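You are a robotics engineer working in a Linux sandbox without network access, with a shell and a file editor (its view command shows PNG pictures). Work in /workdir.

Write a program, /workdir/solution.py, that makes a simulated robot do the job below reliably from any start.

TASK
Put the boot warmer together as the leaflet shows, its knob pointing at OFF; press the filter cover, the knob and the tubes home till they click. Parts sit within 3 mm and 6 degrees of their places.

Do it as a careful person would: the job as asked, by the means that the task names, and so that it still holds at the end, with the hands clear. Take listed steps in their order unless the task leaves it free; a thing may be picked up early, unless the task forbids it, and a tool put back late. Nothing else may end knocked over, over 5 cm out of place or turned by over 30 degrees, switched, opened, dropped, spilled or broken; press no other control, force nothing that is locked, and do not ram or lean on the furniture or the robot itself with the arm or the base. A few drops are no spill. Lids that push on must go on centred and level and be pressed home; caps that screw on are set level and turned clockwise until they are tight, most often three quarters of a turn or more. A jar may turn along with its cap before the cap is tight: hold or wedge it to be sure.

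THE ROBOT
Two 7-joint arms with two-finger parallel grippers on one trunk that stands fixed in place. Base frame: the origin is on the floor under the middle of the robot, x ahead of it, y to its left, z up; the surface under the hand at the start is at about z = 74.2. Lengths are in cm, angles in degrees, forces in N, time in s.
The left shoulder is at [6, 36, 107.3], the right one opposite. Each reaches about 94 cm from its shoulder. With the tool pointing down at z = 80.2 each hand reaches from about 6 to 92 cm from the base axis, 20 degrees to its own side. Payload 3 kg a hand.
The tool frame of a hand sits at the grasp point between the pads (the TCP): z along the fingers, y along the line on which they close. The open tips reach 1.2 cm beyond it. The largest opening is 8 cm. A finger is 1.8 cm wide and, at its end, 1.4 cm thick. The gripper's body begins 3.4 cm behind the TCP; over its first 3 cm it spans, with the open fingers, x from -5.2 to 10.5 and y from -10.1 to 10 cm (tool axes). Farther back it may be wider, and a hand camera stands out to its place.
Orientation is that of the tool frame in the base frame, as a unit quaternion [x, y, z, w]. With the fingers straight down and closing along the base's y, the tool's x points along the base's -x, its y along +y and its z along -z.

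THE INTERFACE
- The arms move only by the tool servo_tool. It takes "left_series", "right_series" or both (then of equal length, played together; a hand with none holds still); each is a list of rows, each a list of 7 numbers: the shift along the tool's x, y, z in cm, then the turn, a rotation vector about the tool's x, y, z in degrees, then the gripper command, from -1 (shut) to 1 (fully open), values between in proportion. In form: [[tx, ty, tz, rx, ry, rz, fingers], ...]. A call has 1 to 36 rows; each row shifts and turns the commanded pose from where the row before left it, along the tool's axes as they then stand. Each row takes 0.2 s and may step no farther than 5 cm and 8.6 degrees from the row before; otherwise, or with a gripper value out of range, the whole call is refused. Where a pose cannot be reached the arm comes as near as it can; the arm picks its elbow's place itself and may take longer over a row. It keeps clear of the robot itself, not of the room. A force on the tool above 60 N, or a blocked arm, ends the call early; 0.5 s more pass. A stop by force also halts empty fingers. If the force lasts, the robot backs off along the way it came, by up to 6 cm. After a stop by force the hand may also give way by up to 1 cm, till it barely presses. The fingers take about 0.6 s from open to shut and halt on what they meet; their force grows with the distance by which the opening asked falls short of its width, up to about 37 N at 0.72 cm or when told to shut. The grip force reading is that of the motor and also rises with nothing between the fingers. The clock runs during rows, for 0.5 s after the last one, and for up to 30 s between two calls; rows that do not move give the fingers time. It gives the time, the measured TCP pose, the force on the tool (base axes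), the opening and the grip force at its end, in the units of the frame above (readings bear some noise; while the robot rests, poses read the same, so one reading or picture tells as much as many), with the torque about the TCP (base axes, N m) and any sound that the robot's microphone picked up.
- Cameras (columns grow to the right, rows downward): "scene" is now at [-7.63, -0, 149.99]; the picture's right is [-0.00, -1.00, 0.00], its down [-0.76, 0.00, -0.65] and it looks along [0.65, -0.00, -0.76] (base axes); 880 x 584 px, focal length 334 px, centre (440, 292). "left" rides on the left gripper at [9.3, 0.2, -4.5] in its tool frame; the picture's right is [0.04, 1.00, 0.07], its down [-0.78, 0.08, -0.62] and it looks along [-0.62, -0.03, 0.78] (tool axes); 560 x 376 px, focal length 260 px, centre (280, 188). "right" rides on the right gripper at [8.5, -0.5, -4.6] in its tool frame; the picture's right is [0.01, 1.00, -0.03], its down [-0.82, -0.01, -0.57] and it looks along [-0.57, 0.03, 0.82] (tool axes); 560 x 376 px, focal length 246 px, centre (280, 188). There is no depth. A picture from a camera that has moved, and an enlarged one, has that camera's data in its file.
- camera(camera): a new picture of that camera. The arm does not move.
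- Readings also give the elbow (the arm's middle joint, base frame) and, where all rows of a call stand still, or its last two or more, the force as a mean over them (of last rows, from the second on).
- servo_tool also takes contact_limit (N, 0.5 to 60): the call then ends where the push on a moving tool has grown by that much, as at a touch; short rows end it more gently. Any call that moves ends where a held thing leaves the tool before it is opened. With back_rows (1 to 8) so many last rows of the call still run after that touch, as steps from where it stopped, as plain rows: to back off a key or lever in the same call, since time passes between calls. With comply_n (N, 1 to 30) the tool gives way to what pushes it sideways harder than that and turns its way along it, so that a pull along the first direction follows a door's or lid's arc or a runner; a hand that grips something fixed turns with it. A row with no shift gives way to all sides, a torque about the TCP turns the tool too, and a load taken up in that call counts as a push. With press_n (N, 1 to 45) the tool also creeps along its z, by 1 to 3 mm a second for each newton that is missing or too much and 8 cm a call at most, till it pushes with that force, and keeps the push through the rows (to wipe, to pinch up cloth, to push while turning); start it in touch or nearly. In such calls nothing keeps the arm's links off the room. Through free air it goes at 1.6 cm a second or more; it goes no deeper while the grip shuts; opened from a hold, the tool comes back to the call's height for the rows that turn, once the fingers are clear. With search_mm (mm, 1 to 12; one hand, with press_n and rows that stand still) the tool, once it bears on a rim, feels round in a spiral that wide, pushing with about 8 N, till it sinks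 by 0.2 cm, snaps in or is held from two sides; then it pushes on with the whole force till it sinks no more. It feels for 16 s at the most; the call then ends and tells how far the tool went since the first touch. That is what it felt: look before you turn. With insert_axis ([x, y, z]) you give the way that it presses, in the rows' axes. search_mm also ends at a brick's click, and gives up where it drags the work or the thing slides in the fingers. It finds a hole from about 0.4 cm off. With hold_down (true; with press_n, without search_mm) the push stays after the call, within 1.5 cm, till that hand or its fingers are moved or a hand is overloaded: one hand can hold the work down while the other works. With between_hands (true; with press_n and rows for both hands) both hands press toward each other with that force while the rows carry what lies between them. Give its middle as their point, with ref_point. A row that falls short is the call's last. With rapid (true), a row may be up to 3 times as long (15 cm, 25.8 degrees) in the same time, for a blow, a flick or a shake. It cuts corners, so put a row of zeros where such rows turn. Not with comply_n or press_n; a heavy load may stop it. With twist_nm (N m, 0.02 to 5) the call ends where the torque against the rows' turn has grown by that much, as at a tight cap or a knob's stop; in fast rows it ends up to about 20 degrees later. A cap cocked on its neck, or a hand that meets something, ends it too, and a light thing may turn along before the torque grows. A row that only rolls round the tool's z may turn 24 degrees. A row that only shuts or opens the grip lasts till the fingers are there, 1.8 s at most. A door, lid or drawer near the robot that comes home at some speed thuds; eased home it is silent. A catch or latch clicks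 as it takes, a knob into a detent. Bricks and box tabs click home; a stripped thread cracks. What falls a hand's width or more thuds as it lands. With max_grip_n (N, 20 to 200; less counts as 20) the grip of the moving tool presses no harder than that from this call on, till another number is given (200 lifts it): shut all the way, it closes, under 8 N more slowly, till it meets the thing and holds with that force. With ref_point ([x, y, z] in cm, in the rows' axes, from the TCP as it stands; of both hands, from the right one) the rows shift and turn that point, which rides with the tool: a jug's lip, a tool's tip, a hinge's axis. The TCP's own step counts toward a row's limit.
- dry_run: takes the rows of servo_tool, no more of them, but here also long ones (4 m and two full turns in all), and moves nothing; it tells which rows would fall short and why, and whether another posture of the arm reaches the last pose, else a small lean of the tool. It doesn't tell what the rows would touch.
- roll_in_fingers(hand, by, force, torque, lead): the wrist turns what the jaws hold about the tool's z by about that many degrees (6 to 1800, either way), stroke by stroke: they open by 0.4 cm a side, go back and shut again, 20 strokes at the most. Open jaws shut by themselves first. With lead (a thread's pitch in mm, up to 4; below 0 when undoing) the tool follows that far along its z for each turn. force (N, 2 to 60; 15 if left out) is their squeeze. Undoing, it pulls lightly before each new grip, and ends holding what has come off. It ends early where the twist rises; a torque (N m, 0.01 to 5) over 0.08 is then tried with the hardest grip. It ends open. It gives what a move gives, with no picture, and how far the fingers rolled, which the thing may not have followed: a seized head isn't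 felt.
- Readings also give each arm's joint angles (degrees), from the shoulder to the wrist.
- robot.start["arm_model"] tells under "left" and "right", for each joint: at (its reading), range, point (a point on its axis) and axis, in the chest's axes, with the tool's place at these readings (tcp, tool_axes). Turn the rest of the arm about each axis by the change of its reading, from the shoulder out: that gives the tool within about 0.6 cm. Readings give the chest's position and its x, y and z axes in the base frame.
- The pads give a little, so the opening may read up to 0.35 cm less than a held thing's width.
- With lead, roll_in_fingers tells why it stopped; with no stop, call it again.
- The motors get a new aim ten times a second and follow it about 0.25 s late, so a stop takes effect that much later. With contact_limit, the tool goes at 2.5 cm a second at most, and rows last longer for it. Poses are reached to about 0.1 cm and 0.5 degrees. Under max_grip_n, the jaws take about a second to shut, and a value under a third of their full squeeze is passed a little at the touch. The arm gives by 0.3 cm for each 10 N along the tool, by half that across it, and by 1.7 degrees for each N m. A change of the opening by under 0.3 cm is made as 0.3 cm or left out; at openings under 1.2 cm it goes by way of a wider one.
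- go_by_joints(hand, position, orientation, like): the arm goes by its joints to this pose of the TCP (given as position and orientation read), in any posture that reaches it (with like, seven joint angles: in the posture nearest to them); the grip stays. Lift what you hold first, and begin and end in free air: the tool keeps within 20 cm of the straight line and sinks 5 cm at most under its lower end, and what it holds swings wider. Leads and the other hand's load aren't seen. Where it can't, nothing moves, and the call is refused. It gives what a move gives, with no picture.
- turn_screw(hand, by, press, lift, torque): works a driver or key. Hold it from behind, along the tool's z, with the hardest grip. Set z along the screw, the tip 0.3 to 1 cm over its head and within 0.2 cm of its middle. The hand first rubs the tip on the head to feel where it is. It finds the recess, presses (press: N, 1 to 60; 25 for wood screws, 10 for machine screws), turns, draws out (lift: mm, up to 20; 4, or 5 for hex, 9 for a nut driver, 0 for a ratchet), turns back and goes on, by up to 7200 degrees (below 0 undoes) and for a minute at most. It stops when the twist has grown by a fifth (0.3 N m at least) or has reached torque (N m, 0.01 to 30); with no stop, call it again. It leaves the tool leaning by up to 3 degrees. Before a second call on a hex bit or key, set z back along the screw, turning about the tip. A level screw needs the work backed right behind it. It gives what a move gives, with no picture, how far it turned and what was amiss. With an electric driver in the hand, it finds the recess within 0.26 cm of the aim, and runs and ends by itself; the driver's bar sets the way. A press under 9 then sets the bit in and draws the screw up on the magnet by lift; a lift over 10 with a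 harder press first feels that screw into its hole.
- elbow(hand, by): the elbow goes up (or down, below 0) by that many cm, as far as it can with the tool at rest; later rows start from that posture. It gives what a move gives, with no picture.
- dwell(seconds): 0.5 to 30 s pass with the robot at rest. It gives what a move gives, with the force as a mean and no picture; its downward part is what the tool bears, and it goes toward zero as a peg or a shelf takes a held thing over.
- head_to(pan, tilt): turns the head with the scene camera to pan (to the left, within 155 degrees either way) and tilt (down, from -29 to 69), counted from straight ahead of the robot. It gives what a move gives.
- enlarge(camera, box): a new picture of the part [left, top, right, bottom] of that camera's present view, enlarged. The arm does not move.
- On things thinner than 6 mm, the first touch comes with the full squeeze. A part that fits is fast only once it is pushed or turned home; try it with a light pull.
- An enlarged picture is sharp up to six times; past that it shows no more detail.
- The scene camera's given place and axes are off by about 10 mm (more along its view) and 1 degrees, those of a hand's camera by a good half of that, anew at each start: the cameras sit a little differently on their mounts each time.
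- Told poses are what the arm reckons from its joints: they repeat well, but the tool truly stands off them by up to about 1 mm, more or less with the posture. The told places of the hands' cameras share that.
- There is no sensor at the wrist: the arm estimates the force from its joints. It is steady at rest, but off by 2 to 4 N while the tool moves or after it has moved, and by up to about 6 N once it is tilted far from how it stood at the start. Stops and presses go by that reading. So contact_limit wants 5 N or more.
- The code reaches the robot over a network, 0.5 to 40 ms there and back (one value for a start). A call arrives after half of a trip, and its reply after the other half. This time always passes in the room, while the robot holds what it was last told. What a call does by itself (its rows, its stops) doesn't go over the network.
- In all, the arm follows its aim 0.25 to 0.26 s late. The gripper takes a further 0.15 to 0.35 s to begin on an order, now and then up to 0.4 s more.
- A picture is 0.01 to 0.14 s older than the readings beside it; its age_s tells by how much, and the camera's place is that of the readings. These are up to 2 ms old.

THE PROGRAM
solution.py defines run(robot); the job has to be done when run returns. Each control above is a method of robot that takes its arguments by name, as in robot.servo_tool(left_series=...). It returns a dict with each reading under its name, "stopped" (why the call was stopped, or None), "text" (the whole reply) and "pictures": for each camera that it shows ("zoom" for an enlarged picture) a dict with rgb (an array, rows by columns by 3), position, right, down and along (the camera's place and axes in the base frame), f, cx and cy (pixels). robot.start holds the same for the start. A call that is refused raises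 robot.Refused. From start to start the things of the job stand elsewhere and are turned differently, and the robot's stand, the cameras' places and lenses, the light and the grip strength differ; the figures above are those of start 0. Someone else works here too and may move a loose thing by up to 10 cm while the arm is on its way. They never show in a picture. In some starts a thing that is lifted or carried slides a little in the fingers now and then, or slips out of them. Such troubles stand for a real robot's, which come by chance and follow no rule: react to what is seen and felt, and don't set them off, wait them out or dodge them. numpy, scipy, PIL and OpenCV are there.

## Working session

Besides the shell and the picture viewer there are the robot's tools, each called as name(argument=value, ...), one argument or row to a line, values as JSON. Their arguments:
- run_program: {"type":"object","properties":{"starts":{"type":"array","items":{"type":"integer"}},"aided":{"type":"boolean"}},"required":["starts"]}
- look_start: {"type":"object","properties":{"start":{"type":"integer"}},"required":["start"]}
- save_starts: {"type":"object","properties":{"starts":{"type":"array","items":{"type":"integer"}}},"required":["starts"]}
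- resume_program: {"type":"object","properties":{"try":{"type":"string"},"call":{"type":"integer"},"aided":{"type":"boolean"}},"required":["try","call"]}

Start 0 reads:
time_s: 0.0
left_position: [51.64, 31.16, 110.06]
left_orientation: [0.0, 1.0, 0.0, 0.001]
left_ft_force: [0.0, 0.0, -0.1]
left_torque: [0.02, 0.0, 0.0]
left_grip_width: 8.0
left_gripper_force: 0.0
left_joint angles: [2.1, -16.7, 3.7, 132.3, 1.1, 64.2, 5.1]
left_elbow: [4.78, 35.49, 139.91]
right_position: [60.4, -18.93, 102.16]
right_orientation: [0.0, 1.0, 0.0, 0.0]
right_ft_force: [-0.2, -0.2, 0.1]
right_torque: [0.03, -0.02, -0.02]
right_grip_width: 8.0
right_gripper_force: 0.0
right_joint angles: [11.8, 6.7, 5.8, 117.7, -0.8, 55.7, 18.0]
right_elbow: [17.41, -32.78, 137.69]
chest position: [0.01, 0.01, 107.32]
chest axes: [[1.0, -0.0002, 0.0], [0.0002, 1.0, 0.0], [0.0, 0.0, 1.0]]
head pan, tilt: [-0.1, 49.1]
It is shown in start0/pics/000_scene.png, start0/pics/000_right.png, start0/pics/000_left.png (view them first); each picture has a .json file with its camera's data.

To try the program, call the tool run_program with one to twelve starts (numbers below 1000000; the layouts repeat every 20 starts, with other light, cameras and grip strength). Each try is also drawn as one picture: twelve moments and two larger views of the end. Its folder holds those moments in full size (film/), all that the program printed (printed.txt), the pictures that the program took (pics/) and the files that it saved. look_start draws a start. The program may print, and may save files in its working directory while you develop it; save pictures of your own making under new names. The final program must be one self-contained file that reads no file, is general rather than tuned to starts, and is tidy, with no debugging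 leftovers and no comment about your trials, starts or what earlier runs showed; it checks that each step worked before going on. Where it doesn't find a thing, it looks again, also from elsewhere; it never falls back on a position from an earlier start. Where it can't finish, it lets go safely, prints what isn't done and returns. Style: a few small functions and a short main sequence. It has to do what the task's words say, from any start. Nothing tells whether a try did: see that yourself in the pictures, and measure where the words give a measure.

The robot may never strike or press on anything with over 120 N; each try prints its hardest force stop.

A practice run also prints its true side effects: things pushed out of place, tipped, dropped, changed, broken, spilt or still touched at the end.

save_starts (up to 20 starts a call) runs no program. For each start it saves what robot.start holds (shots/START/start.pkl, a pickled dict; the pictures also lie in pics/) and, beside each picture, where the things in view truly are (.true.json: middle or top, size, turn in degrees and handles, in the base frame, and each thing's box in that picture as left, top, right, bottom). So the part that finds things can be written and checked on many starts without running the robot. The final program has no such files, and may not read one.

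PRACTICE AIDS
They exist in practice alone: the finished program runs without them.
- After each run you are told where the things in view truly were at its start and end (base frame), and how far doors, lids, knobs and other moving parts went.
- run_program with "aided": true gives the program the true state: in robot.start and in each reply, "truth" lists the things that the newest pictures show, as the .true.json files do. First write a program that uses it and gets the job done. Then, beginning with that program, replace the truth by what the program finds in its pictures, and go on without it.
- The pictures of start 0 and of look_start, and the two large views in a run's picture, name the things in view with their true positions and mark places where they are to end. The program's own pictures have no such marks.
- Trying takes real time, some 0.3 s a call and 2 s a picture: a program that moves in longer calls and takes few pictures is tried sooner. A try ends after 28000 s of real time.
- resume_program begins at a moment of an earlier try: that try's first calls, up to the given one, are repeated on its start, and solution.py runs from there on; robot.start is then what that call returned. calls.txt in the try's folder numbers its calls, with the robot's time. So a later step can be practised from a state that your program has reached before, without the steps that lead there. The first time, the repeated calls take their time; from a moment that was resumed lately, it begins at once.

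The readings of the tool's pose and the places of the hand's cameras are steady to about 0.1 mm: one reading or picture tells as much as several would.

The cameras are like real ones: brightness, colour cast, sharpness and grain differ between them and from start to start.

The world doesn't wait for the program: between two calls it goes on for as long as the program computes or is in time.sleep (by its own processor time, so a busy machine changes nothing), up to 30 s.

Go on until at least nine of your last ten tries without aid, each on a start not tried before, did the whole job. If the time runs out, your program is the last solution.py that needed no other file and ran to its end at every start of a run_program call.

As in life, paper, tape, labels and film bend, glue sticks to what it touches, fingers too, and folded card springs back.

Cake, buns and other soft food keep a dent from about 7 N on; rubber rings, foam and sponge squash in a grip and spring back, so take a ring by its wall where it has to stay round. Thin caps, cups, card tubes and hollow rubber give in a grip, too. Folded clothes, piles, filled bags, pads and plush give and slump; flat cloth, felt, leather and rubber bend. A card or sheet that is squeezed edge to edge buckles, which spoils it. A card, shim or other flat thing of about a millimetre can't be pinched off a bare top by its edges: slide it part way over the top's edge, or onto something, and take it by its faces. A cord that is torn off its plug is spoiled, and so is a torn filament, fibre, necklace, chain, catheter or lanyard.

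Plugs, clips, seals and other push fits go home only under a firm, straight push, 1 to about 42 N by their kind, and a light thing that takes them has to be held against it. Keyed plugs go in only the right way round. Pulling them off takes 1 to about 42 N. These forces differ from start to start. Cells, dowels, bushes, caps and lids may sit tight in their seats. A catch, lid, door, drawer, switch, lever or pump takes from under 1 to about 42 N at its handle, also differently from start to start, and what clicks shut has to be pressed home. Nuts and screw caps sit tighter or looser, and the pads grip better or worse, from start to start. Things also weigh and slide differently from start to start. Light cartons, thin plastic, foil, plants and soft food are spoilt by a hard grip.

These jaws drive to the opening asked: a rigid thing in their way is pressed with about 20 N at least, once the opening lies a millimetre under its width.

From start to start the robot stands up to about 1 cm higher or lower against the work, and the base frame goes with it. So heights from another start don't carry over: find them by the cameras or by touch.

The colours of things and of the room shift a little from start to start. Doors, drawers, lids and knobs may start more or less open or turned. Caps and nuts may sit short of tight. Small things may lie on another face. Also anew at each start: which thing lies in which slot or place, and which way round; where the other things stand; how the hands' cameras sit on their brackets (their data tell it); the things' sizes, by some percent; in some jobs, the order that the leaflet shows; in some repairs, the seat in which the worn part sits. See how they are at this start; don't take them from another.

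```bash
cd /workdir; ls -laR . | head -50; cat start0/pics/*.json; nproc; free -g; python3 -c "import cv2, scipy, numpy; print(cv2.__version__, scipy.__version__, numpy.__version__)"
```

```text
.:
total 16
drwxr-xr-x  4 agent agent 4096 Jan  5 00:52 .
drwxr-xr-x 22 root  root  4096 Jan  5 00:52 ..
drwxr-xr-x  2 agent agent 4096 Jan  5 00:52 pics
drwxr-xr-x  3 agent agent 4096 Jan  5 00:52 start0

./pics:
total 8
drwxr-xr-x 2 agent agent 4096 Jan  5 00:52 .
drwxr-xr-x 4 agent agent 4096 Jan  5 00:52 ..

./start0:
total 12
drwxr-xr-x 3 agent agent 4096 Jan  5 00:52 .
drwxr-xr-x 4 agent agent 4096 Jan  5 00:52 ..
drwxr-xr-x 2 agent agent 4096 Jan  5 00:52 pics

./start0/pics:
total 1264
drwxr-xr-x 2 agent agent   4096 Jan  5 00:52 .
drwxr-xr-x 3 agent agent   4096 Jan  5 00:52 ..
-rw-r--r-- 1 agent agent    196 Jan  1  1970 000_left.json
-rw-r--r-- 1 agent agent 280195 Jan  1  1970 000_left.png
-rw-r--r-- 1 agent agent    197 Jan  1  1970 000_right.json
-rw-r--r-- 1 agent agent 277834 Jan  1  1970 000_right.png
-rw-r--r-- 1 agent agent    192 Jan  1  1970 000_scene.json
-rw-r--r-- 1 agent agent 711189 Jan  1  1970 000_scene.png
{"position": [42.44, 31.37, 114.49], "right": [-0.0437, 0.9963, -0.0739], "down": [0.778, 0.0803, 0.6231], "along": [0.6267, -0.0303, -0.7787], "f": 259.9, "cx": 280.0, "cy": 188.0, "age_s": 0.03}{"position": [51.93, -19.46, 106.8], "right": [-0.0105, 0.9995, 0.0302], "down": [0.8196, -0.0087, 0.5729], "along": [0.5729, 0.0308, -0.8191], "f": 245.5, "cx": 280.0, "cy": 188.0, "age_s": 0.022}{"position": [-7.63, -0.0, 149.99], "right": [-0.0011, -1.0, 0.0], "down": [-0.7563, 0.0008, -0.6543], "along": [0.6543, -0.0007, -0.7563], "f": 333.5, "cx": 440.0, "cy": 292.0, "age_s": 0.02}2
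               total        used        free      shared  buff/cache   available
Mem:               3           0           3           0           0           3
Swap:              0           0           0
4.12.0 1.16.1 2.3.5
```

View /workdir/start0/pics/000_scene.png

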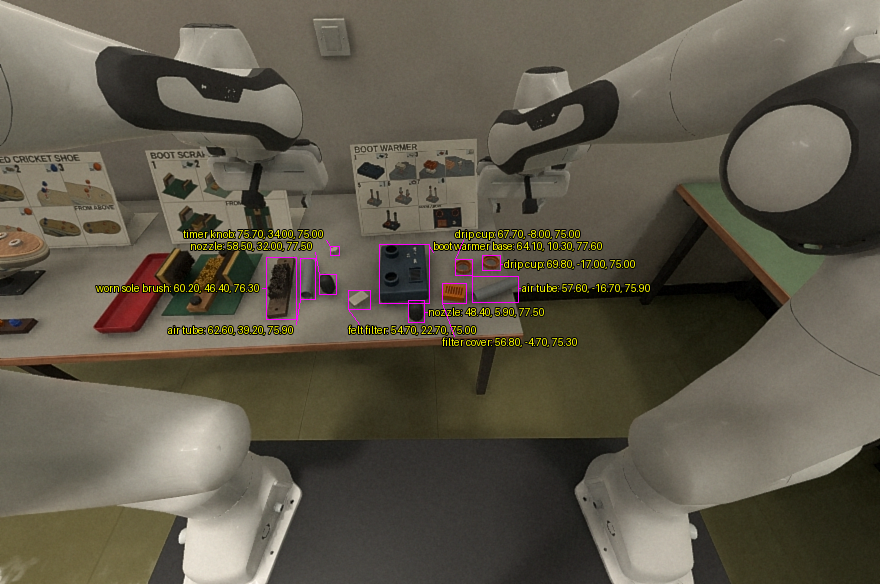

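View /workdir/start0/pics/000_right.png

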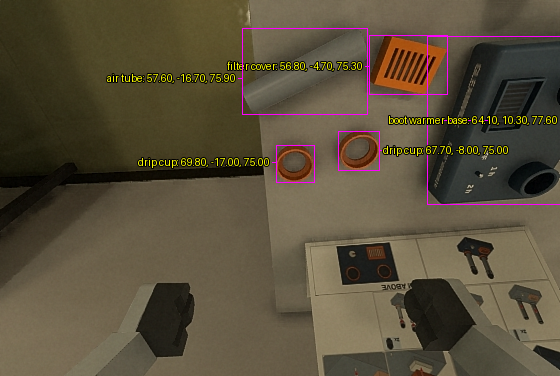

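View /workdir/start0/pics/000_left.png

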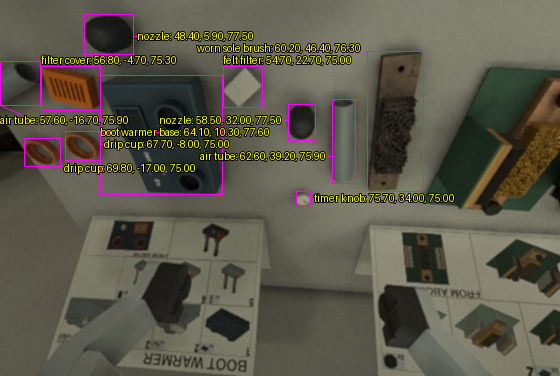

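save_starts(
  starts=[0,1,2,3,4,5,6,7,8,9,10,11,12,13,14,15,16,17,18,19],
)

```text
shots/0: start.pkl, pics/000_scene.true.json, pics/000_right.true.json, pics/000_left.true.json
shots/1: start.pkl, pics/000_scene.true.json, pics/000_right.true.json, pics/000_left.true.json
shots/2: start.pkl, pics/000_scene.true.json, pics/000_right.true.json, pics/000_left.true.json
shots/3: start.pkl, pics/000_scene.true.json, pics/000_right.true.json, pics/000_left.true.json
shots/4: start.pkl, pics/000_scene.true.json, pics/000_right.true.json, pics/000_left.true.json
shots/5: start.pkl, pics/000_scene.true.json, pics/000_right.true.json, pics/000_left.true.json
shots/6: start.pkl, pics/000_scene.true.json, pics/000_right.true.json, pics/000_left.true.json
shots/7: start.pkl, pics/000_scene.true.json, pics/000_right.true.json, pics/000_left.true.json
shots/8: start.pkl, pics/000_scene.true.json, pics/000_right.true.json, pics/000_left.true.json
shots/9: start.pkl, pics/000_scene.true.json, pics/000_right.true.json, pics/000_left.true.json
shots/10: start.pkl, pics/000_scene.true.json, pics/000_right.true.json, pics/000_left.true.json
shots/11: start.pkl, pics/000_scene.true.json, pics/000_right.true.json, pics/000_left.true.json
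shots/12: start.pkl, pics/000_scene.true.json, pics/000_right.true.json, pics/000_left.true.json
shots/13: start.pkl, pics/000_scene.true.json, pics/000_right.true.json, pics/000_left.true.json
shots/14: start.pkl, pics/000_scene.true.json, pics/000_right.true.json, pics/000_left.true.json
shots/15: start.pkl, pics/000_scene.true.json, pics/000_right.true.json, pics/000_left.true.json
shots/16: start.pkl, pics/000_scene.true.json, pics/000_right.true.json, pics/000_left.true.json
shots/17: start.pkl, pics/000_scene.true.json, pics/000_right.true.json, pics/000_left.true.json
shots/18: start.pkl, pics/000_scene.true.json, pics/000_right.true.json, pics/000_left.true.json
shots/19: start.pkl, pics/000_scene.true.json, pics/000_right.true.json, pics/000_left.true.json
```

```bash
cd /workdir; cat > solution.py <<'EOF'
import numpy as np, pickle
def run(robot):
    s = robot.start
    print({k: v for k, v in s.items() if k != 'pictures'})
    r = robot.enlarge(camera='scene', box=[345,135,490,240])
    print(r['text'])
    r = robot.enlarge(camera='scene', box=[345,135,420,190])
    r = robot.enlarge(camera='scene', box=[290,230,440,330])
    r = robot.enlarge(camera='scene', box=[380,230,530,330])
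    r = robot.enlarge(camera='right', box=[410,30,560,210])
    r = robot.enlarge(camera='right', box=[300,220,450,320])
    r = robot.enlarge(camera='right', box=[260,110,400,200])
    r = robot.enlarge(camera='right', box=[340,20,460,100])
    print(r)
EOF
```

```text
(no output)
```

run_program(
  starts=[0],
  aided=true,
)

```text
start 0: the program ran to its end; ended at 0 s after 8 calls; force stops 0; side effects: none; picture: runs/002_start0/film.png
truly, at the start (base frame, cm): boot warmer base middle [64.1, 10.3, 77.6], turned 4.0 degrees; felt filter middle [54.7, 22.7, 75.0], turned 134.0 degrees; drip cup middle [67.7, -8.0, 75.0], turned 165.0 degrees; nozzle middle [58.5, 32.0, 77.5], turned 91.0 degrees; drip cup middle [69.8, -17.0, 75.0], turned 147.0 degrees; nozzle middle [48.4, 5.9, 77.5], turned -45.0 degrees; filter cover middle [56.8, -4.7, 75.3], turned 80.0 degrees; timer knob middle [75.7, 34.0, 75.0], turned -122.0 degrees; air tube middle [62.6, 39.2, 75.9], turned 100.0 degrees; air tube middle [57.6, -16.7, 75.9], turned -54.0 degrees; worn sole brush middle [60.2, 46.4, 76.3], turned -80.0 degrees
truly, at the end (base frame, cm): boot warmer base middle [64.1, 10.3, 77.6], turned 4.0 degrees; felt filter middle [54.7, 22.7, 75.0], turned 134.0 degrees; drip cup middle [67.7, -8.0, 75.0], turned 165.0 degrees; nozzle middle [58.5, 32.0, 77.5], turned 91.0 degrees; drip cup middle [69.8, -17.0, 75.0], turned 147.0 degrees; nozzle middle [48.4, 5.9, 77.5], turned -45.0 degrees; filter cover middle [56.8, -4.7, 75.3], turned 80.0 degrees; timer knob middle [75.7, 34.0, 75.0], turned -122.0 degrees; air tube middle [62.6, 39.2, 75.9], turned 100.0 degrees; air tube middle [57.6, -16.7, 75.9], turned -54.0 degrees; worn sole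 brush middle [60.2, 46.4, 76.3], turned -80.0 degrees
2, 75.9]}, {'name': 'drip cup', 'centre': [67.7, -8.0, 75.0], 'size': [5.4, 5.4, 1.6], 'yaw': 165.0, 'tilt': 0, 'foot_top_z': [74.2, 75.8]}, {'name': 'nozzle', 'centre': [58.5, 32.0, 77.5], 'size': [4.1, 4.1, 6.7], 'yaw': 91.0, 'tilt': 0, 'foot_top_z': [74.2, 80.9]}, {'name': 'drip cup', 'centre': [69.8, -17.0, 75.0], 'size': [5.4, 5.4, 1.6], 'yaw': 147.0, 'tilt': 0, 'foot_top_z': [74.2, 75.8]}, {'name': 'nozzle', 'centre': [48.4, 5.9, 77.5], 'size': [4.1, 4.1, 6.7], 'yaw': -45.0, 'tilt': 0, 'foot_top_z': [74.2, 80.9]}, {'name': 'filter cover', 'centre': [56.8, -4.7, 75.3], 'size': [6.5, 4.8, 2.1], 'yaw': 80.0, 'tilt': 0, 'foot_top_z': [74.2, 76.3]}, {'name': 'timer knob', 'centre': [75.7, 34.0, 75.0], 'size': [2.7, 2.7, 1.7], 'yaw': -122.0, 'tilt': 0, 'foot_top_z': [74.2, 75.9]}, {'name': 'air tube', 'centre': [62.6, 39.2, 75.9], 'size': [3.3, 3.3, 13.9], 'yaw': 100.0, 'tilt': 90, 'foot_top_z': [74.2, 77.5]}, {'name': 'air tube', 'centre': [57.6, -16.7, 75.9], 'size': [3.3, 3.3, 13.9], 'yaw': -54.0, 'tilt': 90, 'foot_top_z': [74.2, 77.5]}, {'name': 'worn sole brush', 'centre': [60.2, 46.4, 76.3], 'size': [5.0, 23.0, 4.2], 'yaw': -80.0, 'tilt': 0, 'foot_top_z': [74.2, 78.4]}], 'pictures': {'zoom': {'position': array([ 51.94, -19.45, 106.8 ]), 'right': array([-0.0104,  0.9995,  0.0304]), 'down': array([ 0.8195, -0.0089,  0.573 ]), 'along': array([ 0.573 ,  0.0309, -0.819 ]), 'f': 1145.9, 'cx': -280.0, 'cy': 785.3, 'age_s': 0.029, 'rgb': array([[[105,  94,  81],
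        [107,  96,  82],
        [105,  94,  79],
        ...,
        [129, 115, 100],
        [128, 115,  99],
        [129, 114,  99]],

       [[106,  96,  81],
        [109,  97,  83],
        [107,  95,  80],
        ...,
        [124, 110,  93],
        [125, 112,  96],
        [127, 112,  96]],

       [[106,  95,  81],
        [108,  96,  83],
        [105,  93,  79],
        ...,
        [126, 112,  96],
        [128, 114,  98],
        [126, 113,  98]],

       ...,

       [[129, 115,  99],
        [129, 116,  99],
        [129, 116,  99],
        ...,
        [ 25,  28,  28],
        [ 27,  29,  29],
        [ 27,  29,  29]],

       [[130, 118, 100],
        [129, 116,  99],
        [129, 117, 100],
        ...,
        [ 28,  31,  31],
        [ 29,  30,  30],
        [ 25,  27,  28]],

       [[125, 115,  97],
        [125, 113,  96],
        [127, 116,  99],
        ...,
        [ 27,  30,  30],
        [ 26,  29,  28],
        [ 26,  28,  28]]], shape=(376, 560, 3), dtype=uint8)}}}
```

```bash
cd /workdir; ls -R runs/002_start0 shots/0; head -c 5000 runs/002_start0/printed.txt; echo; cat shots/0/pics/000_scene.true.json; cat runs/002_start0/calls.txt
```

```text
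runs/002_start0:
calls.txt
film
film.png
pics
printed.txt
solution.py

runs/002_start0/film:
00_0s.png
01_0s.png
02_0s.png
03_0s.png
04_0s.png
05_0s.png
06_0s.png
07_0s.png
08_0s.png
09_0s.png
10_0s.png
11_0s.png

runs/002_start0/pics:
000_left.json
000_left.png
000_right.json
000_right.png
000_scene.json
000_scene.png
001_zoom.json
001_zoom.png
002_zoom.json
002_zoom.png
003_zoom.json
003_zoom.png
004_zoom.json
004_zoom.png
005_zoom.json
005_zoom.png
006_zoom.json
006_zoom.png
007_zoom.json
007_zoom.png
008_zoom.json
008_zoom.png

shots/0:
pics
start.pkl

shots/0/pics:
000_left.json
000_left.png
000_left.true.json
000_right.json
000_right.png
000_right.true.json
000_scene.json
000_scene.png
000_scene.true.json
{'stopped': None, 'text': 'time_s: 0.0\nleft_position: [51.64, 31.16, 110.06]\nleft_orientation: [0.0, 1.0, 0.0, 0.001]\nleft_ft_force: [0.0, 0.0, -0.1]\nleft_torque: [0.02, 0.0, 0.0]\nleft_grip_width: 8.0\nleft_gripper_force: 0.0\nleft_joint angles: [2.1, -16.7, 3.7, 132.3, 1.1, 64.2, 5.1]\nleft_elbow: [4.78, 35.49, 139.91]\nright_position: [60.4, -18.93, 102.16]\nright_orientation: [0.0, 1.0, 0.0, 0.0]\nright_ft_force: [-0.2, -0.2, 0.1]\nright_torque: [0.03, -0.02, -0.02]\nright_grip_width: 8.0\nright_gripper_force: 0.0\nright_joint angles: [11.8, 6.7, 5.8, 117.7, -0.8, 55.7, 18.0]\nright_elbow: [17.41, -32.78, 137.69]\nchest position: [0.01, 0.01, 107.32]\nchest axes: [[1.0, -0.0002, 0.0], [0.0002, 1.0, 0.0], [0.0, 0.0, 1.0]]\nhead pan, tilt: [-0.1, 49.1]', 'time_s': 0.0, 'left_position': [51.64, 31.16, 110.06], 'left_orientation': [0.0, 1.0, 0.0, 0.001], 'left_ft_force': [0.0, 0.0, -0.1], 'left_torque': [0.02, 0.0, 0.0], 'left_grip_width': 8.0, 'left_gripper_force': 0.0, 'left_joint angles': [2.1, -16.7, 3.7, 132.3, 1.1, 64.2, 5.1], 'left_elbow': [4.78, 35.49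, 139.91], 'right_position': [60.4, -18.93, 102.16], 'right_orientation': [0.0, 1.0, 0.0, 0.0], 'right_ft_force': [-0.2, -0.2, 0.1], 'right_torque': [0.03, -0.02, -0.02], 'right_grip_width': 8.0, 'right_gripper_force': 0.0, 'right_joint angles': [11.8, 6.7, 5.8, 117.7, -0.8, 55.7, 18.0], 'right_elbow': [17.41, -32.78, 137.69], 'chest position': [0.01, 0.01, 107.32], 'chest axes': [[1.0, -0.0002, 0.0], [0.0002, 1.0, 0.0], [0.0, 0.0, 1.0]], 'head pan, tilt': [-0.1, 49.1], 'truth': [{'name': 'boot warmer base', 'centre': [64.1, 10.3, 77.6], 'size': [20.4, 13.9, 6.9], 'yaw': 4.0, 'tilt': 0, 'foot_top_z': [74.2, 81.0]}, {'name': 'felt filter', 'centre': [54.7, 22.7, 75.0], 'size': [5.0, 3.4, 1.7], 'yaw': 134.0, 'tilt': 0, 'foot_top_z': [74.2, 75.9]}, {'name': 'drip cup', 'centre': [67.7, -8.0, 75.0], 'size': [5.4, 5.4, 1.6], 'yaw': 165.0, 'tilt': 0, 'foot_top_z': [74.2, 75.8]}, {'name': 'nozzle', 'centre': [58.5, 32.0, 77.5], 'size': [4.1, 4.1, 6.7], 'yaw': 91.0, 'tilt': 0, 'foot_top_z': [74.2, 80.9]}, {'name': 'drip cup', 'centre': [69.8, -17.0, 75.0], 'size': [5.4, 5.4, 1.6], 'yaw': 147.0, 'tilt': 0, 'foot_top_z': [74.2, 75.8]}, {'name': 'nozzle', 'centre': [48.4, 5.9, 77.5], 'size': [4.1, 4.1, 6.7], 'yaw': -45.0, 'tilt': 0, 'foot_top_z': [74.2, 80.9]}, {'name': 'filter cover', 'centre': [56.8, -4.7, 75.3], 'size': [6.5, 4.8, 2.1], 'yaw': 80.0, 'tilt': 0, 'foot_top_z': [74.2, 76.3]}, {'name': 'timer knob', 'centre': [75.7, 34.0, 75.0], 'size': [2.7, 2.7, 1.7], 'yaw': -122.0, 'tilt': 0, 'foot_top_z': [74.2, 75.9]}, {'name': 'air tube', 'centre': [62.6, 39.2, 75.9], 'size': [3.3, 3.3, 13.9], 'yaw': 100.0, 'tilt': 90, 'foot_top_z': [74.2, 77.5]}, {'name': 'air tube', 'centre': [57.6, -16.7, 75.9], 'size': [3.3, 3.3, 13.9], 'yaw': -54.0, 'tilt': 90, 'foot_top_z': [74.2, 77.5]},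 {'name': 'worn sole brush', 'centre': [60.2, 46.4, 76.3], 'size': [5.0, 23.0, 4.2], 'yaw': -80.0, 'tilt': 0, 'foot_top_z': [74.2, 78.4]}], 'arm_model': {'left': {'at': [2.11, -16.66, 3.65, 132.31, 1.15, 64.19, 5.09], 'range': [[-164.0, 164.0], [-99.0, 99.0], [-164.0, 164.0], [6.0, 174.0], [-164.0, 164.0], [-33.0, 179.0], [-209.0, 119.0]], 'point': [[6.0, 36.0, 0.0], [6.0, 36.0, 0.0], [-3.05, 36.33, 30.27], [4.81, 35.52, 32.63], [42.83, 31.96, 23.43], [42.83, 31.96, 23.43], [51.62, 31.17, 12.75]], 'axis': [[0.0, 0.0, -1.0], [0.0367, 0.9993, 0.0], [0.2865, -0.0105, -0.958], [0.0976, 0.9951, 0.0183], [-0.8977, 0.0801, 0.4332], [0.089, 0.996, 0.0002], [-0.0024, 0.0, 1.0]], 'slides': [False, False, False, False, False, False, False], 'tcp': [51.64, 31.17, 2.75], 'tool_axes': [[-1.0, 0.0004, -0.0024], [0.0004, 1.0, 0.0], [0.0024, 0.0, -1.0]]}, 'right': {'at': [11.79, 6.72, 5.78, 117.66, -0.82, 55.66, 17.99], 'range': [[-164.0, 164.0], [-99.0, 99.0], [-164.0, 164.0], [6.0, 174.0], [-164.0, 164.0], [-33.0, 179.0], [-209.0, 119.0]], 'point': [[6.0, -36.0, 0.0], [6.0, -36.0, 0.0], [9.62, -35.24, 31.38], [17.43, -32.76, 30.42], [52.05, -21.64, 15.57], [52.05, -21.64, 15.57], [60.42, -18.93, 4.87]], 'axis': [[0.0, 0.0, 1.0], [-0.2043, 0.9789, 0.0], [0.1146, 0.0239, 0.9931], [-0.3013, 0.9535, 0.0118], [0.7853, 0.2551, -0.5642], [-0.309, 0.9511, 0.0], [-0.0001, 0.0, -1.0]], 'slides': [False, False, False, False, False, False, False], 'tcp': [60.41, -18.93, -5.13], 'tool_axes': [[-1.0, -0.0001, 0.0001], [-0.0001, 1.0, 0.0], [-0.0001, 0.0, -1.0]]}}}
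5.56 times; it has an f, cx and cy of its own
{'stopped': None, 'text': '4.67 times; it has an f, cx and cy of its own', '4.67 times; it has an f, cx and cy of its own': '', 'truth': [{'name': 'boot warmer base', 'centre': [64.1, 10.3, 77.6], 'size': [20.4, 13.9, 6.9], 'yaw': 4.0, 'tilt': 0, 'foot_top_z': [74.2, 81.0]}, {'name': 'felt filter', 'centre': [54.7, 22.7, 75.0], 'size': [5.0, 3.4, 1.7], 'yaw': 134.0, 'tilt': 0, 'foot_top_z': [74.2, 75.9]}, {'name': 'drip cup', 'centre': [67.7, -8.0, 75.0], 'size': [5.4, 5.4, 1.6], 'yaw': 165.0, 'tilt': 0, 'fo
{"time_s": 0.0, "things": [{"name": "boot warmer base", "centre": [64.1, 10.3, 77.6], "size": [20.4, 13.9, 6.9], "yaw": 4.0, "tilt": 0, "foot_top_z": [74.2, 81.0], "box": [379, 244, 429, 303]}, {"name": "felt filter", "centre": [54.7, 22.7, 75.0], "size": [5.0, 3.4, 1.7], "yaw": 134.0, "tilt": 0, "foot_top_z": [74.2, 75.9], "box": [348, 290, 370, 309]}, {"name": "drip cup", "centre": [67.7, -8.0, 75.0], "size": [5.4, 5.4, 1.6], "yaw": 165.0, "tilt": 0, "foot_top_z": [74.2, 75.8], "box": [455, 259, 472, 275]}, {"name": "nozzle", "centre": [58.5, 32.0, 77.5], "size": [4.1, 4.1, 6.7], "yaw": 91.0, "tilt": 0, "foot_top_z": [74.2, 80.9], "box": [319, 274, 336, 294]}, {"name": "drip cup", "centre": [69.8, -17.0, 75.0], "size": [5.4, 5.4, 1.6], "yaw": 147.0, "tilt": 0, "foot_top_z": [74.2, 75.8], "box": [482, 255, 500, 270]}, {"name": "nozzle", "centre": [48.4, 5.9, 77.5], "size": [4.1, 4.1, 6.7], "yaw": -45.0, "tilt": 0, "foot_top_z": [74.2, 80.9], "box": [408, 300, 424, 322]}, {"name": "filter cover", "centre": [56.8, -4.7, 75.3], "size": [6.5, 4.8, 2.1], "yaw": 80.0, "tilt": 0, "foot_top_z": [74.2, 76.3], "box": [442, 283, 466, 303]}, {"name": "timer knob", "centre": [75.7, 34.0, 75.0], "size": [2.7, 2.7, 1.7], "yaw": -122.0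, "tilt": 0, "foot_top_z": [74.2, 75.9], "box": [330, 246, 339, 255]}, {"name": "air tube", "centre": [62.6, 39.2, 75.9], "size": [3.3, 3.3, 13.9], "yaw": 100.0, "tilt": 90, "foot_top_z": [74.2, 77.5], "box": [300, 258, 315, 299]}, {"name": "air tube", "centre": [57.6, -16.7, 75.9], "size": [3.3, 3.3, 13.9], "yaw": -54.0, "tilt": 90, "foot_top_z": [74.2, 77.5], "box": [472, 276, 518, 302]}, {"name": "worn sole brush", "centre": [60.2, 46.4, 76.3], "size": [5.0, 23.0, 4.2], "yaw": -80.0, "tilt": 0, "foot_top_z": [74.2, 78.4], "box": [266, 257, 296, 319]}]}1 0.0 s enlarge
2 0.1 s enlarge
3 0.1 s enlarge
4 0.1 s enlarge
5 0.1 s enlarge
6 0.1 s enlarge
7 0.1 s enlarge
8 0.1 s enlarge
```

View /workdir/runs/002_start0/pics/001_zoom.png

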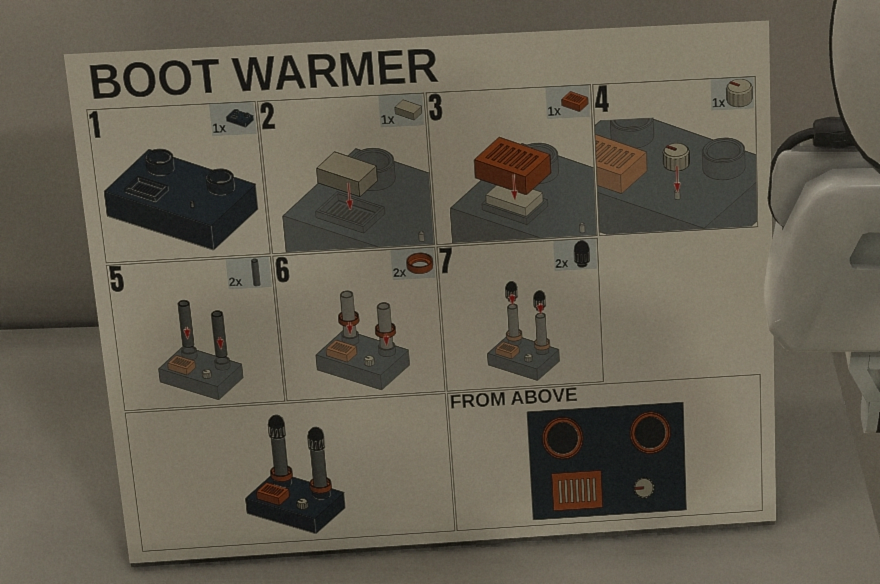

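View /workdir/runs/002_start0/pics/003_zoom.png

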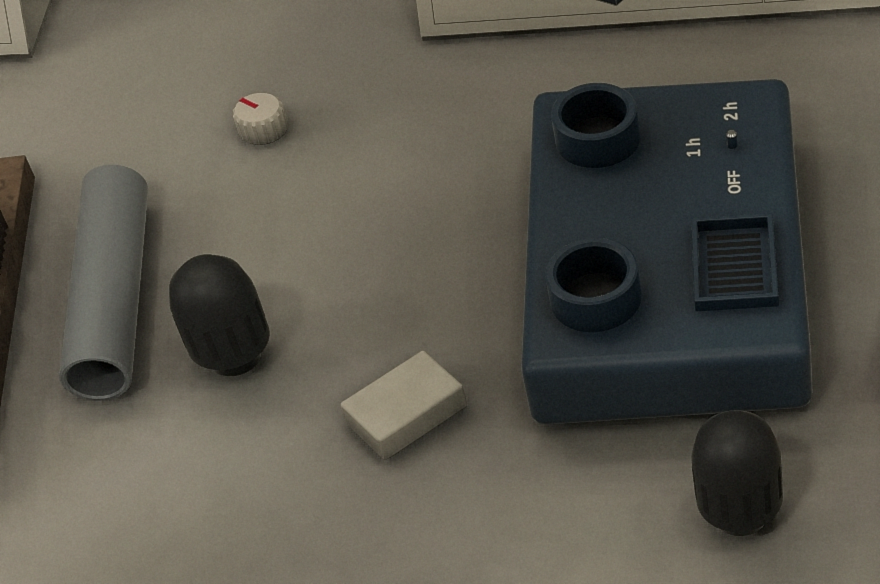

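View /workdir/runs/002_start0/pics/004_zoom.png

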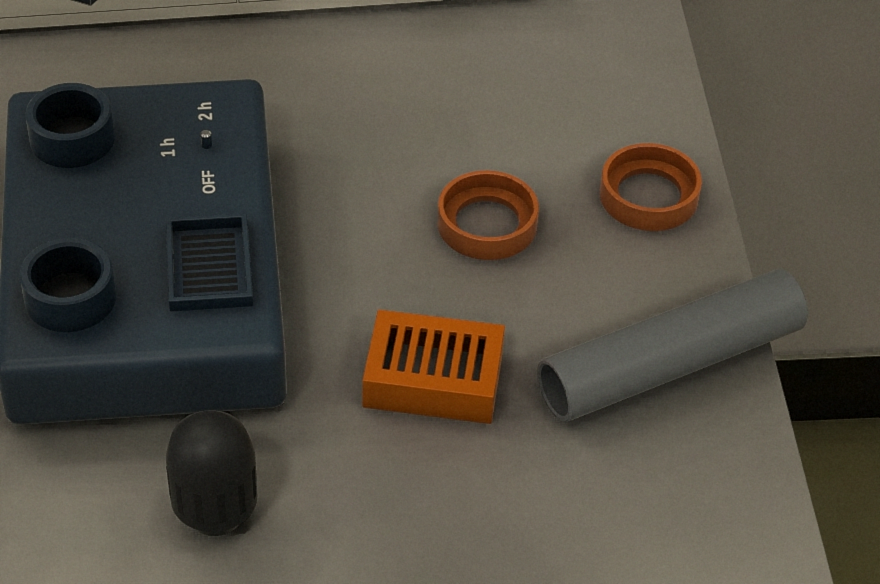

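View /workdir/runs/002_start0/pics/005_zoom.png

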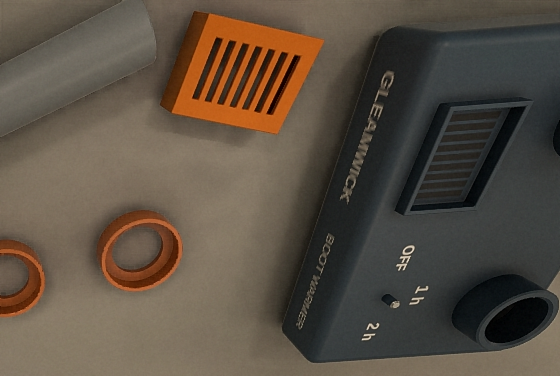

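View /workdir/runs/002_start0/pics/006_zoom.png

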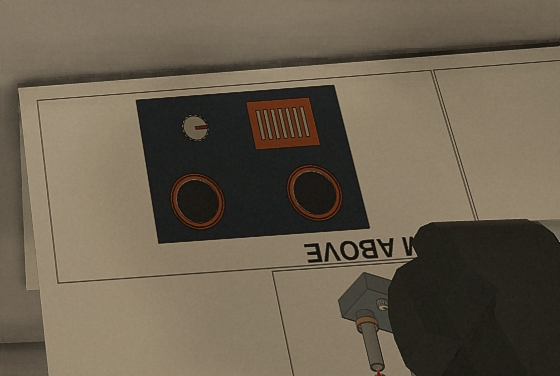

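```bash
cd /workdir; cat > survey.py <<'EOF'
import json, pickle, numpy as np
from PIL import Image
ims=[]
for s in range(20):
    d=pickle.load(open(f'shots/{s}/start.pkl','rb'))
    th={}
    for c in ['scene','left','right']:
        for t in json.load(open(f'shots/{s}/pics/000_{c}.true.json'))['things']:
            th[(t['name'],tuple(t['centre']))]=t
    print('== start',s,d['left_position'],d['right_position'],d['head pan, tilt'],d['chest position'],d['pictures']['scene']['position'],d['pictures']['scene']['f'])
    for k in sorted(th):
        t=th[k]; print('   ',t['name'],t['centre'],t['size'],t['yaw'],t['tilt'],t['foot_top_z'])
    ims.append(d['pictures']['scene']['rgb'][100:400,160:720])
for k in range(2):
    Image.fromarray(np.vstack([np.hstack(ims[k*10+i*2:k*10+i*2+2]) for i in range(5)])).save(f'pics/all{k}.png')
EOF
python3 survey.py
```

```text
== start 0 [51.64, 31.16, 110.06] [60.4, -18.93, 102.16] [-0.1, 49.1] [0.01, 0.01, 107.32] [ -7.63  -0.   149.99] 333.5
    air tube [57.6, -16.7, 75.9] [3.3, 3.3, 13.9] -54.0 90 [74.2, 77.5]
    air tube [62.6, 39.2, 75.9] [3.3, 3.3, 13.9] 100.0 90 [74.2, 77.5]
    boot warmer base [64.1, 10.3, 77.6] [20.4, 13.9, 6.9] 4.0 0 [74.2, 81.0]
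    drip cup [67.7, -8.0, 75.0] [5.4, 5.4, 1.6] 165.0 0 [74.2, 75.8]
    drip cup [69.8, -17.0, 75.0] [5.4, 5.4, 1.6] 147.0 0 [74.2, 75.8]
    felt filter [54.7, 22.7, 75.0] [5.0, 3.4, 1.7] 134.0 0 [74.2, 75.9]
    filter cover [56.8, -4.7, 75.3] [6.5, 4.8, 2.1] 80.0 0 [74.2, 76.3]
    nozzle [48.4, 5.9, 77.5] [4.1, 4.1, 6.7] -45.0 0 [74.2, 80.9]
    nozzle [58.5, 32.0, 77.5] [4.1, 4.1, 6.7] 91.0 0 [74.2, 80.9]
    timer knob [75.7, 34.0, 75.0] [2.7, 2.7, 1.7] -122.0 0 [74.2, 75.9]
    worn sole brush [60.2, 46.4, 76.3] [5.0, 23.0, 4.2] -80.0 0 [74.2, 78.4]
== start 1 [55.46, 9.33, 109.09] [47.56, -26.44, 105.71] [-13.1, 51.6] [0.02, 0.01, 107.31] [ -8.13  -1.93 149.62] 388.0
    air tube [39.8, -38.0, 75.4] [3.5, 3.5, 14.6] 84.0 90 [73.6, 77.1]
    air tube [47.5, 6.4, 75.4] [3.5, 3.5, 14.6] -24.0 90 [73.6, 77.1]
    boot warmer base [56.8, -14.5, 77.2] [21.3, 14.6, 7.2] -7.0 0 [73.6, 80.8]
    drip cup [38.2, -9.3, 74.4] [5.6, 5.6, 1.6] 163.0 0 [73.6, 75.3]
    drip cup [51.5, 18.0, 74.4] [5.6, 5.6, 1.6] -166.0 0 [73.6, 75.3]
    felt filter [46.9, -28.8, 74.5] [5.3, 3.5, 1.7] 38.0 0 [73.6, 75.4]
    filter cover [57.9, -28.3, 74.7] [6.8, 5.0, 2.2] -148.0 0 [73.6, 75.8]
    leaflet [80.9, -16.3, 87.6] [44.4, 20.4, 28.1] -94.0 0 [73.6, 101.7]Traceback (most recent call last):
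  File "/workdir/survey.py", line 12, in <module>
    t=th[k]; print('   ',t['name'],t['centre'],t['size'],t['yaw'],t['tilt'],t['foot_top_z'])
                                               ~^^^^^^^^
KeyError: 'size'
```

View /workdir/pics/all0.png

```text
The path /workdir/pics/all0.png does not exist. Please provide a valid path.
```

View /workdir/pics/all1.png

```text
The path /workdir/pics/all1.png does not exist. Please provide a valid path.
```

```bash
cd /workdir; cat > survey.py <<'EOF'
import json, pickle, numpy as np
from PIL import Image
ims=[]
for s in range(20):
    d=pickle.load(open(f'shots/{s}/start.pkl','rb'))
    th={}
    for c in ['scene','left','right']:
        for t in json.load(open(f'shots/{s}/pics/000_{c}.true.json'))['things']:
            th[(t['name'],tuple(t.get('centre',[])))]=t
    print('== start',s,d['left_position'],d['right_position'],d['head pan, tilt'],d['pictures']['scene']['f'],d['pictures']['left']['f'],d['pictures']['right']['f'])
    out=[]
    for k in sorted(th):
        t=th[k]
        if 'size' not in t: out.append(str({a:b for a,b in t.items() if a!='box'})); continue
        n=t['name'].split()[-1]
        o=f"{n} {t['centre'][0]:.0f},{t['centre'][1]:.0f} y{t['yaw']:.0f}"
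        if t['tilt']!=(90 if n=='tube' else 0): o+=f" TILT{t['tilt']}"
        if n=='base': o+=f" {t['size']} z{t['foot_top_z'][0]}"
        out.append(o)
    print('   ','; '.join(out))
    ims.append(d['pictures']['scene']['rgb'][100:400,160:720])
for k in range(2):
    Image.fromarray(np.vstack([np.hstack(ims[k*10+i*2:k*10+i*2+2]) for i in range(5)])).save(f'pics/all{k}.png')
EOF
python3 survey.py
```

```text
== start 0 [51.64, 31.16, 110.06] [60.4, -18.93, 102.16] [-0.1, 49.1] 333.5 259.9 245.5
    tube 58,-17 y-54; tube 63,39 y100; base 64,10 y4 [20.4, 13.9, 6.9] z74.2; cup 68,-8 y165; cup 70,-17 y147; filter 55,23 y134; cover 57,-5 y80; nozzle 48,6 y-45; nozzle 58,32 y91; knob 76,34 y-122; brush 60,46 y-80
== start 1 [55.46, 9.33, 109.09] [47.56, -26.44, 105.71] [-13.1, 51.6] 388.0 230.2 243.3
    tube 40,-38 y84; tube 48,6 y-24; base 57,-14 y-7 [21.3, 14.6, 7.2] z73.6; cup 38,-9 y163; cup 52,18 y-166; filter 47,-29 y38; cover 58,-28 y-148; leaflet 81,-16 y-94; {'name': 'light switch rocker', 'centre': [97.3, 4.5, 123.9], 'handles': [[97.4, 4.5, 121.9]], 'moves': 'turns', 'axis': [-0.07, -1.0, 0.0], 'pivot': [97.5, 4.5, 123.9], 'now': 7.0, 'shut_open': [-7.0, 7.0]}; nozzle 31,-33 y-36; nozzle 67,4 y177; knob 32,-12 y118; brush 55,27 y-106
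== start 2 [65.81, 12.54, 100.25] [42.28, -43.69, 110.86] [-11.2, 47.6] 357.5 257.8 250.6
    tube 46,-40 y124; tube 76,4 y-8; scraper 60,43 y-95; base 62,-19 y-109 [21.6, 14.7, 7.3] z74.5; cup 56,-42 y75; cup 75,-24 y-8; filter 54,6 y-147; cover 43,-18 y-92; leaflet 94,39 y-96; brush 60,43 y-95; nozzle 45,-9 y17; nozzle 65,11 y-53; nut 50,44 y-95; nut 70,42 y-95; knob 73,-37 y93; brush 64,23 y-93
== start 3 [57.25, 3.3, 99.9] [47.96, -31.1, 103.81] [-11.0, 46.6] 362.0 229.0 241.7
    tube 70,-39 y21; tube 77,11 y54; base 66,-17 y-93 [21.9, 15.0, 7.4] z73.3; cup 48,-39 y119; cup 81,-25 y111; filter 63,8 y-130; cover 50,-16 y-161; nozzle 57,16 y-128; nozzle 81,-12 y53; knob 52,-6 y132; brush 68,24 y-96
== start 4 [56.74, 16.95, 104.28] [54.71, -26.03, 108.89] [-1.8, 47.1] 372.9 220.1 229.4
    tube 62,22 y-178; tube 70,11 y-86 TILT0; base 67,-19 y163 [22.6, 15.4, 7.6] z73.7; cup 45,-8 y-103; cup 50,15 y49; filter 79,11 y114; cover 56,1 y127; nozzle 44,-25 y-170; nozzle 67,-0 y-116; knob 56,-27 y-19; brush 64,35 y-89
== start 5 [63.57, 20.32, 105.72] [50.97, -35.39, 102.78] [-1.9, 48.6] 343.5 257.3 258.6
    tube 57,-27 y-30; tube 73,-12 y-73; scraper 55,55 y-88; base 58,3 y8 [21.0, 14.3, 7.1] z74.6; cup 66,-12 y-156; cup 71,-28 y76; filter 46,22 y98; cover 57,-15 y-2; leaflet 92,-0 y-91; {'name': 'light switch rocker', 'centre': [104.1, 19.1, 124.9], 'handles': [[104.2, 19.1, 122.9]], 'moves': 'turns', 'axis': [0.09, -1.0, 0.0], 'pivot': [104.3, 19.2, 125.0], 'now': 7.0, 'shut_open': [-7.0, 7.0]}; nozzle 43,-13 y85; nozzle 69,26 y9; nut 65,55 y-88; knob 54,22 y-58; brush 55,35 y-94
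== start 6 [48.2, 5.02, 101.68] [45.61, -28.5, 108.65] [-14.8, 48.2] 370.6 222.3 224.1
    tube 66,-31 y-104; tube 82,-8 y-17; scraper 64,38 y-68; base 66,-14 y-79 [21.5, 14.7, 7.2] z73.1; cup 72,-45 y-111; cup 82,11 y-63; filter 52,1 y-59; cover 63,-42 y111; nozzle 48,-30 y-119; nozzle 64,3 y-158; nut 56,34 y-68; knob 83,-26 y25; brush 71,22 y-70
== start 7 [57.71, 24.45, 106.55] [60.12, -15.69, 101.92] [1.7, 47.6] 331.8 226.8 212.5
    tube 50,-21 y142; tube 53,28 y-92; base 68,1 y-132 [21.1, 14.4, 7.1] z74.2; cup 48,-6 y148; cup 67,-22 y-24; filter 46,10 y57; cover 66,29 y140; leaflet 96,2 y-95; nozzle 54,8 y-36; nozzle 61,-23 y7; knob 76,-19 y-98; brush 66,41 y-107
== start 8 [50.36, 30.42, 100.13] [64.0, -16.9, 109.25] [6.5, 47.0] 396.0 235.3 213.4
    tube 74,38 y75; tube 81,8 y-178; scraper 66,66 y-97; base 67,11 y-88 [22.0, 15.0, 7.4] z73.6; cup 51,-18 y115; cup 78,28 y38; filter 52,26 y-101; cover 49,-4 y0; nozzle 53,16 y136; nozzle 76,-18 y-161; nut 56,67 y-97; knob 68,-11 y110; brush 57,47 y-86
== start 9 [61.63, 31.63, 105.21] [59.33, -21.28, 104.01] [-8.7, 51.9] 348.5 236.4 235.2
    tube 45,-28 y-1; tube 50,23 y177; scraper 52,50 y-105; base 57,-9 y6 [21.7, 14.8, 7.3] z73.9; cup 38,-10 y-94; cup 60,6 y51; filter 48,14 y111; cover 46,3 y43; leaflet 85,51 y-91; brush 52,50 y-105; nozzle 38,-20 y52; nozzle 70,18 y-91; nut 42,53 y-105; nut 61,48 y-105; knob 61,-34 y-140; brush 59,31 y-92
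== start 10 [61.25, 27.77, 102.98] [61.59, -20.25, 101.95] [-0.1, 48.8] 449.0 245.2 225.9
    tube 49,32 y-83; tube 62,-17 y38 TILT0; scraper 63,58 y-93; base 59,2 y-81 [23.3, 15.9, 7.8] z75.0; cup 38,-23 y81; cup 63,-24 y-117; filter 44,14 y-158; cover 54,20 y-73; leaflet 86,-3 y-84; brush 63,58 y-93; nozzle 42,5 y89; nozzle 65,22 y94; nut 54,59 y-93; nut 73,58 y-93; knob 49,-18 y-71; brush 60,41 y-102
== start 11 [51.43, 23.82, 109.25] [54.9, -15.44, 107.18] [-5.0, 47.6] 395.7 264.6 244.5
    tube 73,21 y61; tube 79,-26 y-174; scraper 53,50 y-87; base 67,5 y-165 [20.8, 14.2, 7.0] z74.4; cup 55,19 y-115; cup 76,-11 y9; filter 59,-25 y-159; cover 59,-9 y-9; brush 53,50 y-87; nozzle 47,14 y34; nozzle 68,-30 y-135; nut 43,50 y-87; nut 62,51 y-87; knob 58,-33 y-2; brush 56,30 y-76
== start 12 [51.68, 27.66, 105.83] [56.51, -20.09, 100.49] [9.9, 47.4] 361.9 239.4 224.7
    tube 72,40 y-82; tube 83,5 y169; base 65,15 y-95 [20.7, 14.1, 7.0] z74.0; cup 51,-9 y-80; cup 63,-13 y150; filter 46,36 y-101; cover 82,-8 y157; nozzle 56,35 y-94; nozzle 64,-2 y-18; knob 72,34 y-173; brush 63,50 y-87
== start 13 [45.82, 23.9, 108.12] [65.64, -19.29, 103.78] [2.0, 48.0] 384.6 232.9 239.0
    tube 66,-18 y73; tube 70,27 y-171; base 63,3 y-82 [21.3, 14.5, 7.2] z74.0; cup 45,15 y-64; cup 50,-23 y-149; filter 58,20 y55; cover 47,-6 y-158; leaflet 91,0 y-80; nozzle 60,29 y-97; nozzle 75,6 y125; nut 41,53 y-63; knob 54,-12 y-98; brush 50,38 y-82
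== start 14 [56.34, 11.68, 108.67] [56.34, -38.92, 103.41] [-7.1, 46.5] 433.4 262.9 254.3
    tube 77,-16 y0; tube 78,-2 y-18 TILT0; base 64,2 y-76 [22.0, 15.0, 7.4] z74.5; cup 43,-8 y163; cup 46,-25 y-117; filter 59,21 y-32; cover 56,-16 y-90; leaflet 92,4 y-92; nozzle 49,14 y50; nozzle 64,-18 y-19; knob 69,20 y104; brush 57,41 y-91
== start 15 [40.67, 5.53, 105.63] [45.31, -36.67, 109.89] [-14.1, 54.4] 365.0 235.4 243.9
    tube 47,-27 y26 TILT0; tube 61,9 y130; scraper 50,40 y-97; base 48,-15 y-17 [23.2, 15.8, 7.8] z74.1; cup 40,-35 y-80; cup 48,13 y69; filter 30,3 y-45; cover 29,-13 y58; nozzle 33,-27 y-142; nozzle 44,1 y58; nut 40,41 y-97; knob 25,-40 y71; brush 53,22 y-87
== start 16 [47.92, 7.74, 104.15] [44.71, -33.6, 107.19] [-10.6, 50.4] 433.4 209.8 263.6
    tube 53,-2 y84; tube 65,-40 y36; base 61,-20 y-95 [20.7, 14.1, 7.0] z73.5; cup 39,-15 y150; cup 45,-21 y-19; filter 43,22 y-154; cover 47,-31 y97; nozzle 45,-13 y133; nozzle 64,12 y156; knob 44,9 y-99; brush 56,30 y-96
== start 17 [50.64, 19.86, 104.7] [60.83, -17.32, 108.96] [3.7, 52.6] 445.6 247.1 224.7
    tube 52,27 y-143; tube 67,6 y1; base 52,5 y-81 [21.3, 14.5, 7.2] z73.2; cup 55,-11 y-109; cup 64,-14 y-124; filter 40,-15 y78; cover 38,6 y-41; leaflet 82,18 y-91; nozzle 39,25 y-177; nozzle 40,-6 y-148; knob 32,34 y75; brush 40,42 y-100
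== start 18 [58.01, 21.78, 106.08] [57.51, -16.04, 101.86] [2.7, 50.5] 349.4 209.0 223.0
    tube 40,-15 y-33; tube 48,21 y-114; base 57,0 y-99 [23.2, 15.8, 7.8] z74.0; cup 40,-0 y81; cup 70,-25 y-31; filter 62,-19 y-97; cover 68,19 y-15; leaflet 87,-3 y-91; nozzle 60,-26 y-31; nozzle 72,12 y151; nut 58,56 y-92; knob 45,-25 y-59; brush 59,39 y-86
== start 19 [56.51, 11.2, 105.13] [54.6, -29.64, 103.86] [-13.3, 47.3] 437.3 226.4 249.7
    tube 44,-34 y142; tube 76,13 y-68; scraper 56,45 y-81; base 62,-9 y-102 [20.5, 14.0, 6.9] z74.7; cup 59,-30 y-98; cup 74,-17 y-103; filter 63,9 y105; cover 49,-9 y-7; leaflet 88,-13 y-88; brush 56,45 y-81; nozzle 51,10 y-9; nozzle 72,-40 y30; nut 47,44 y-81; knob 57,21 y96; brush 59,27 y-90
```

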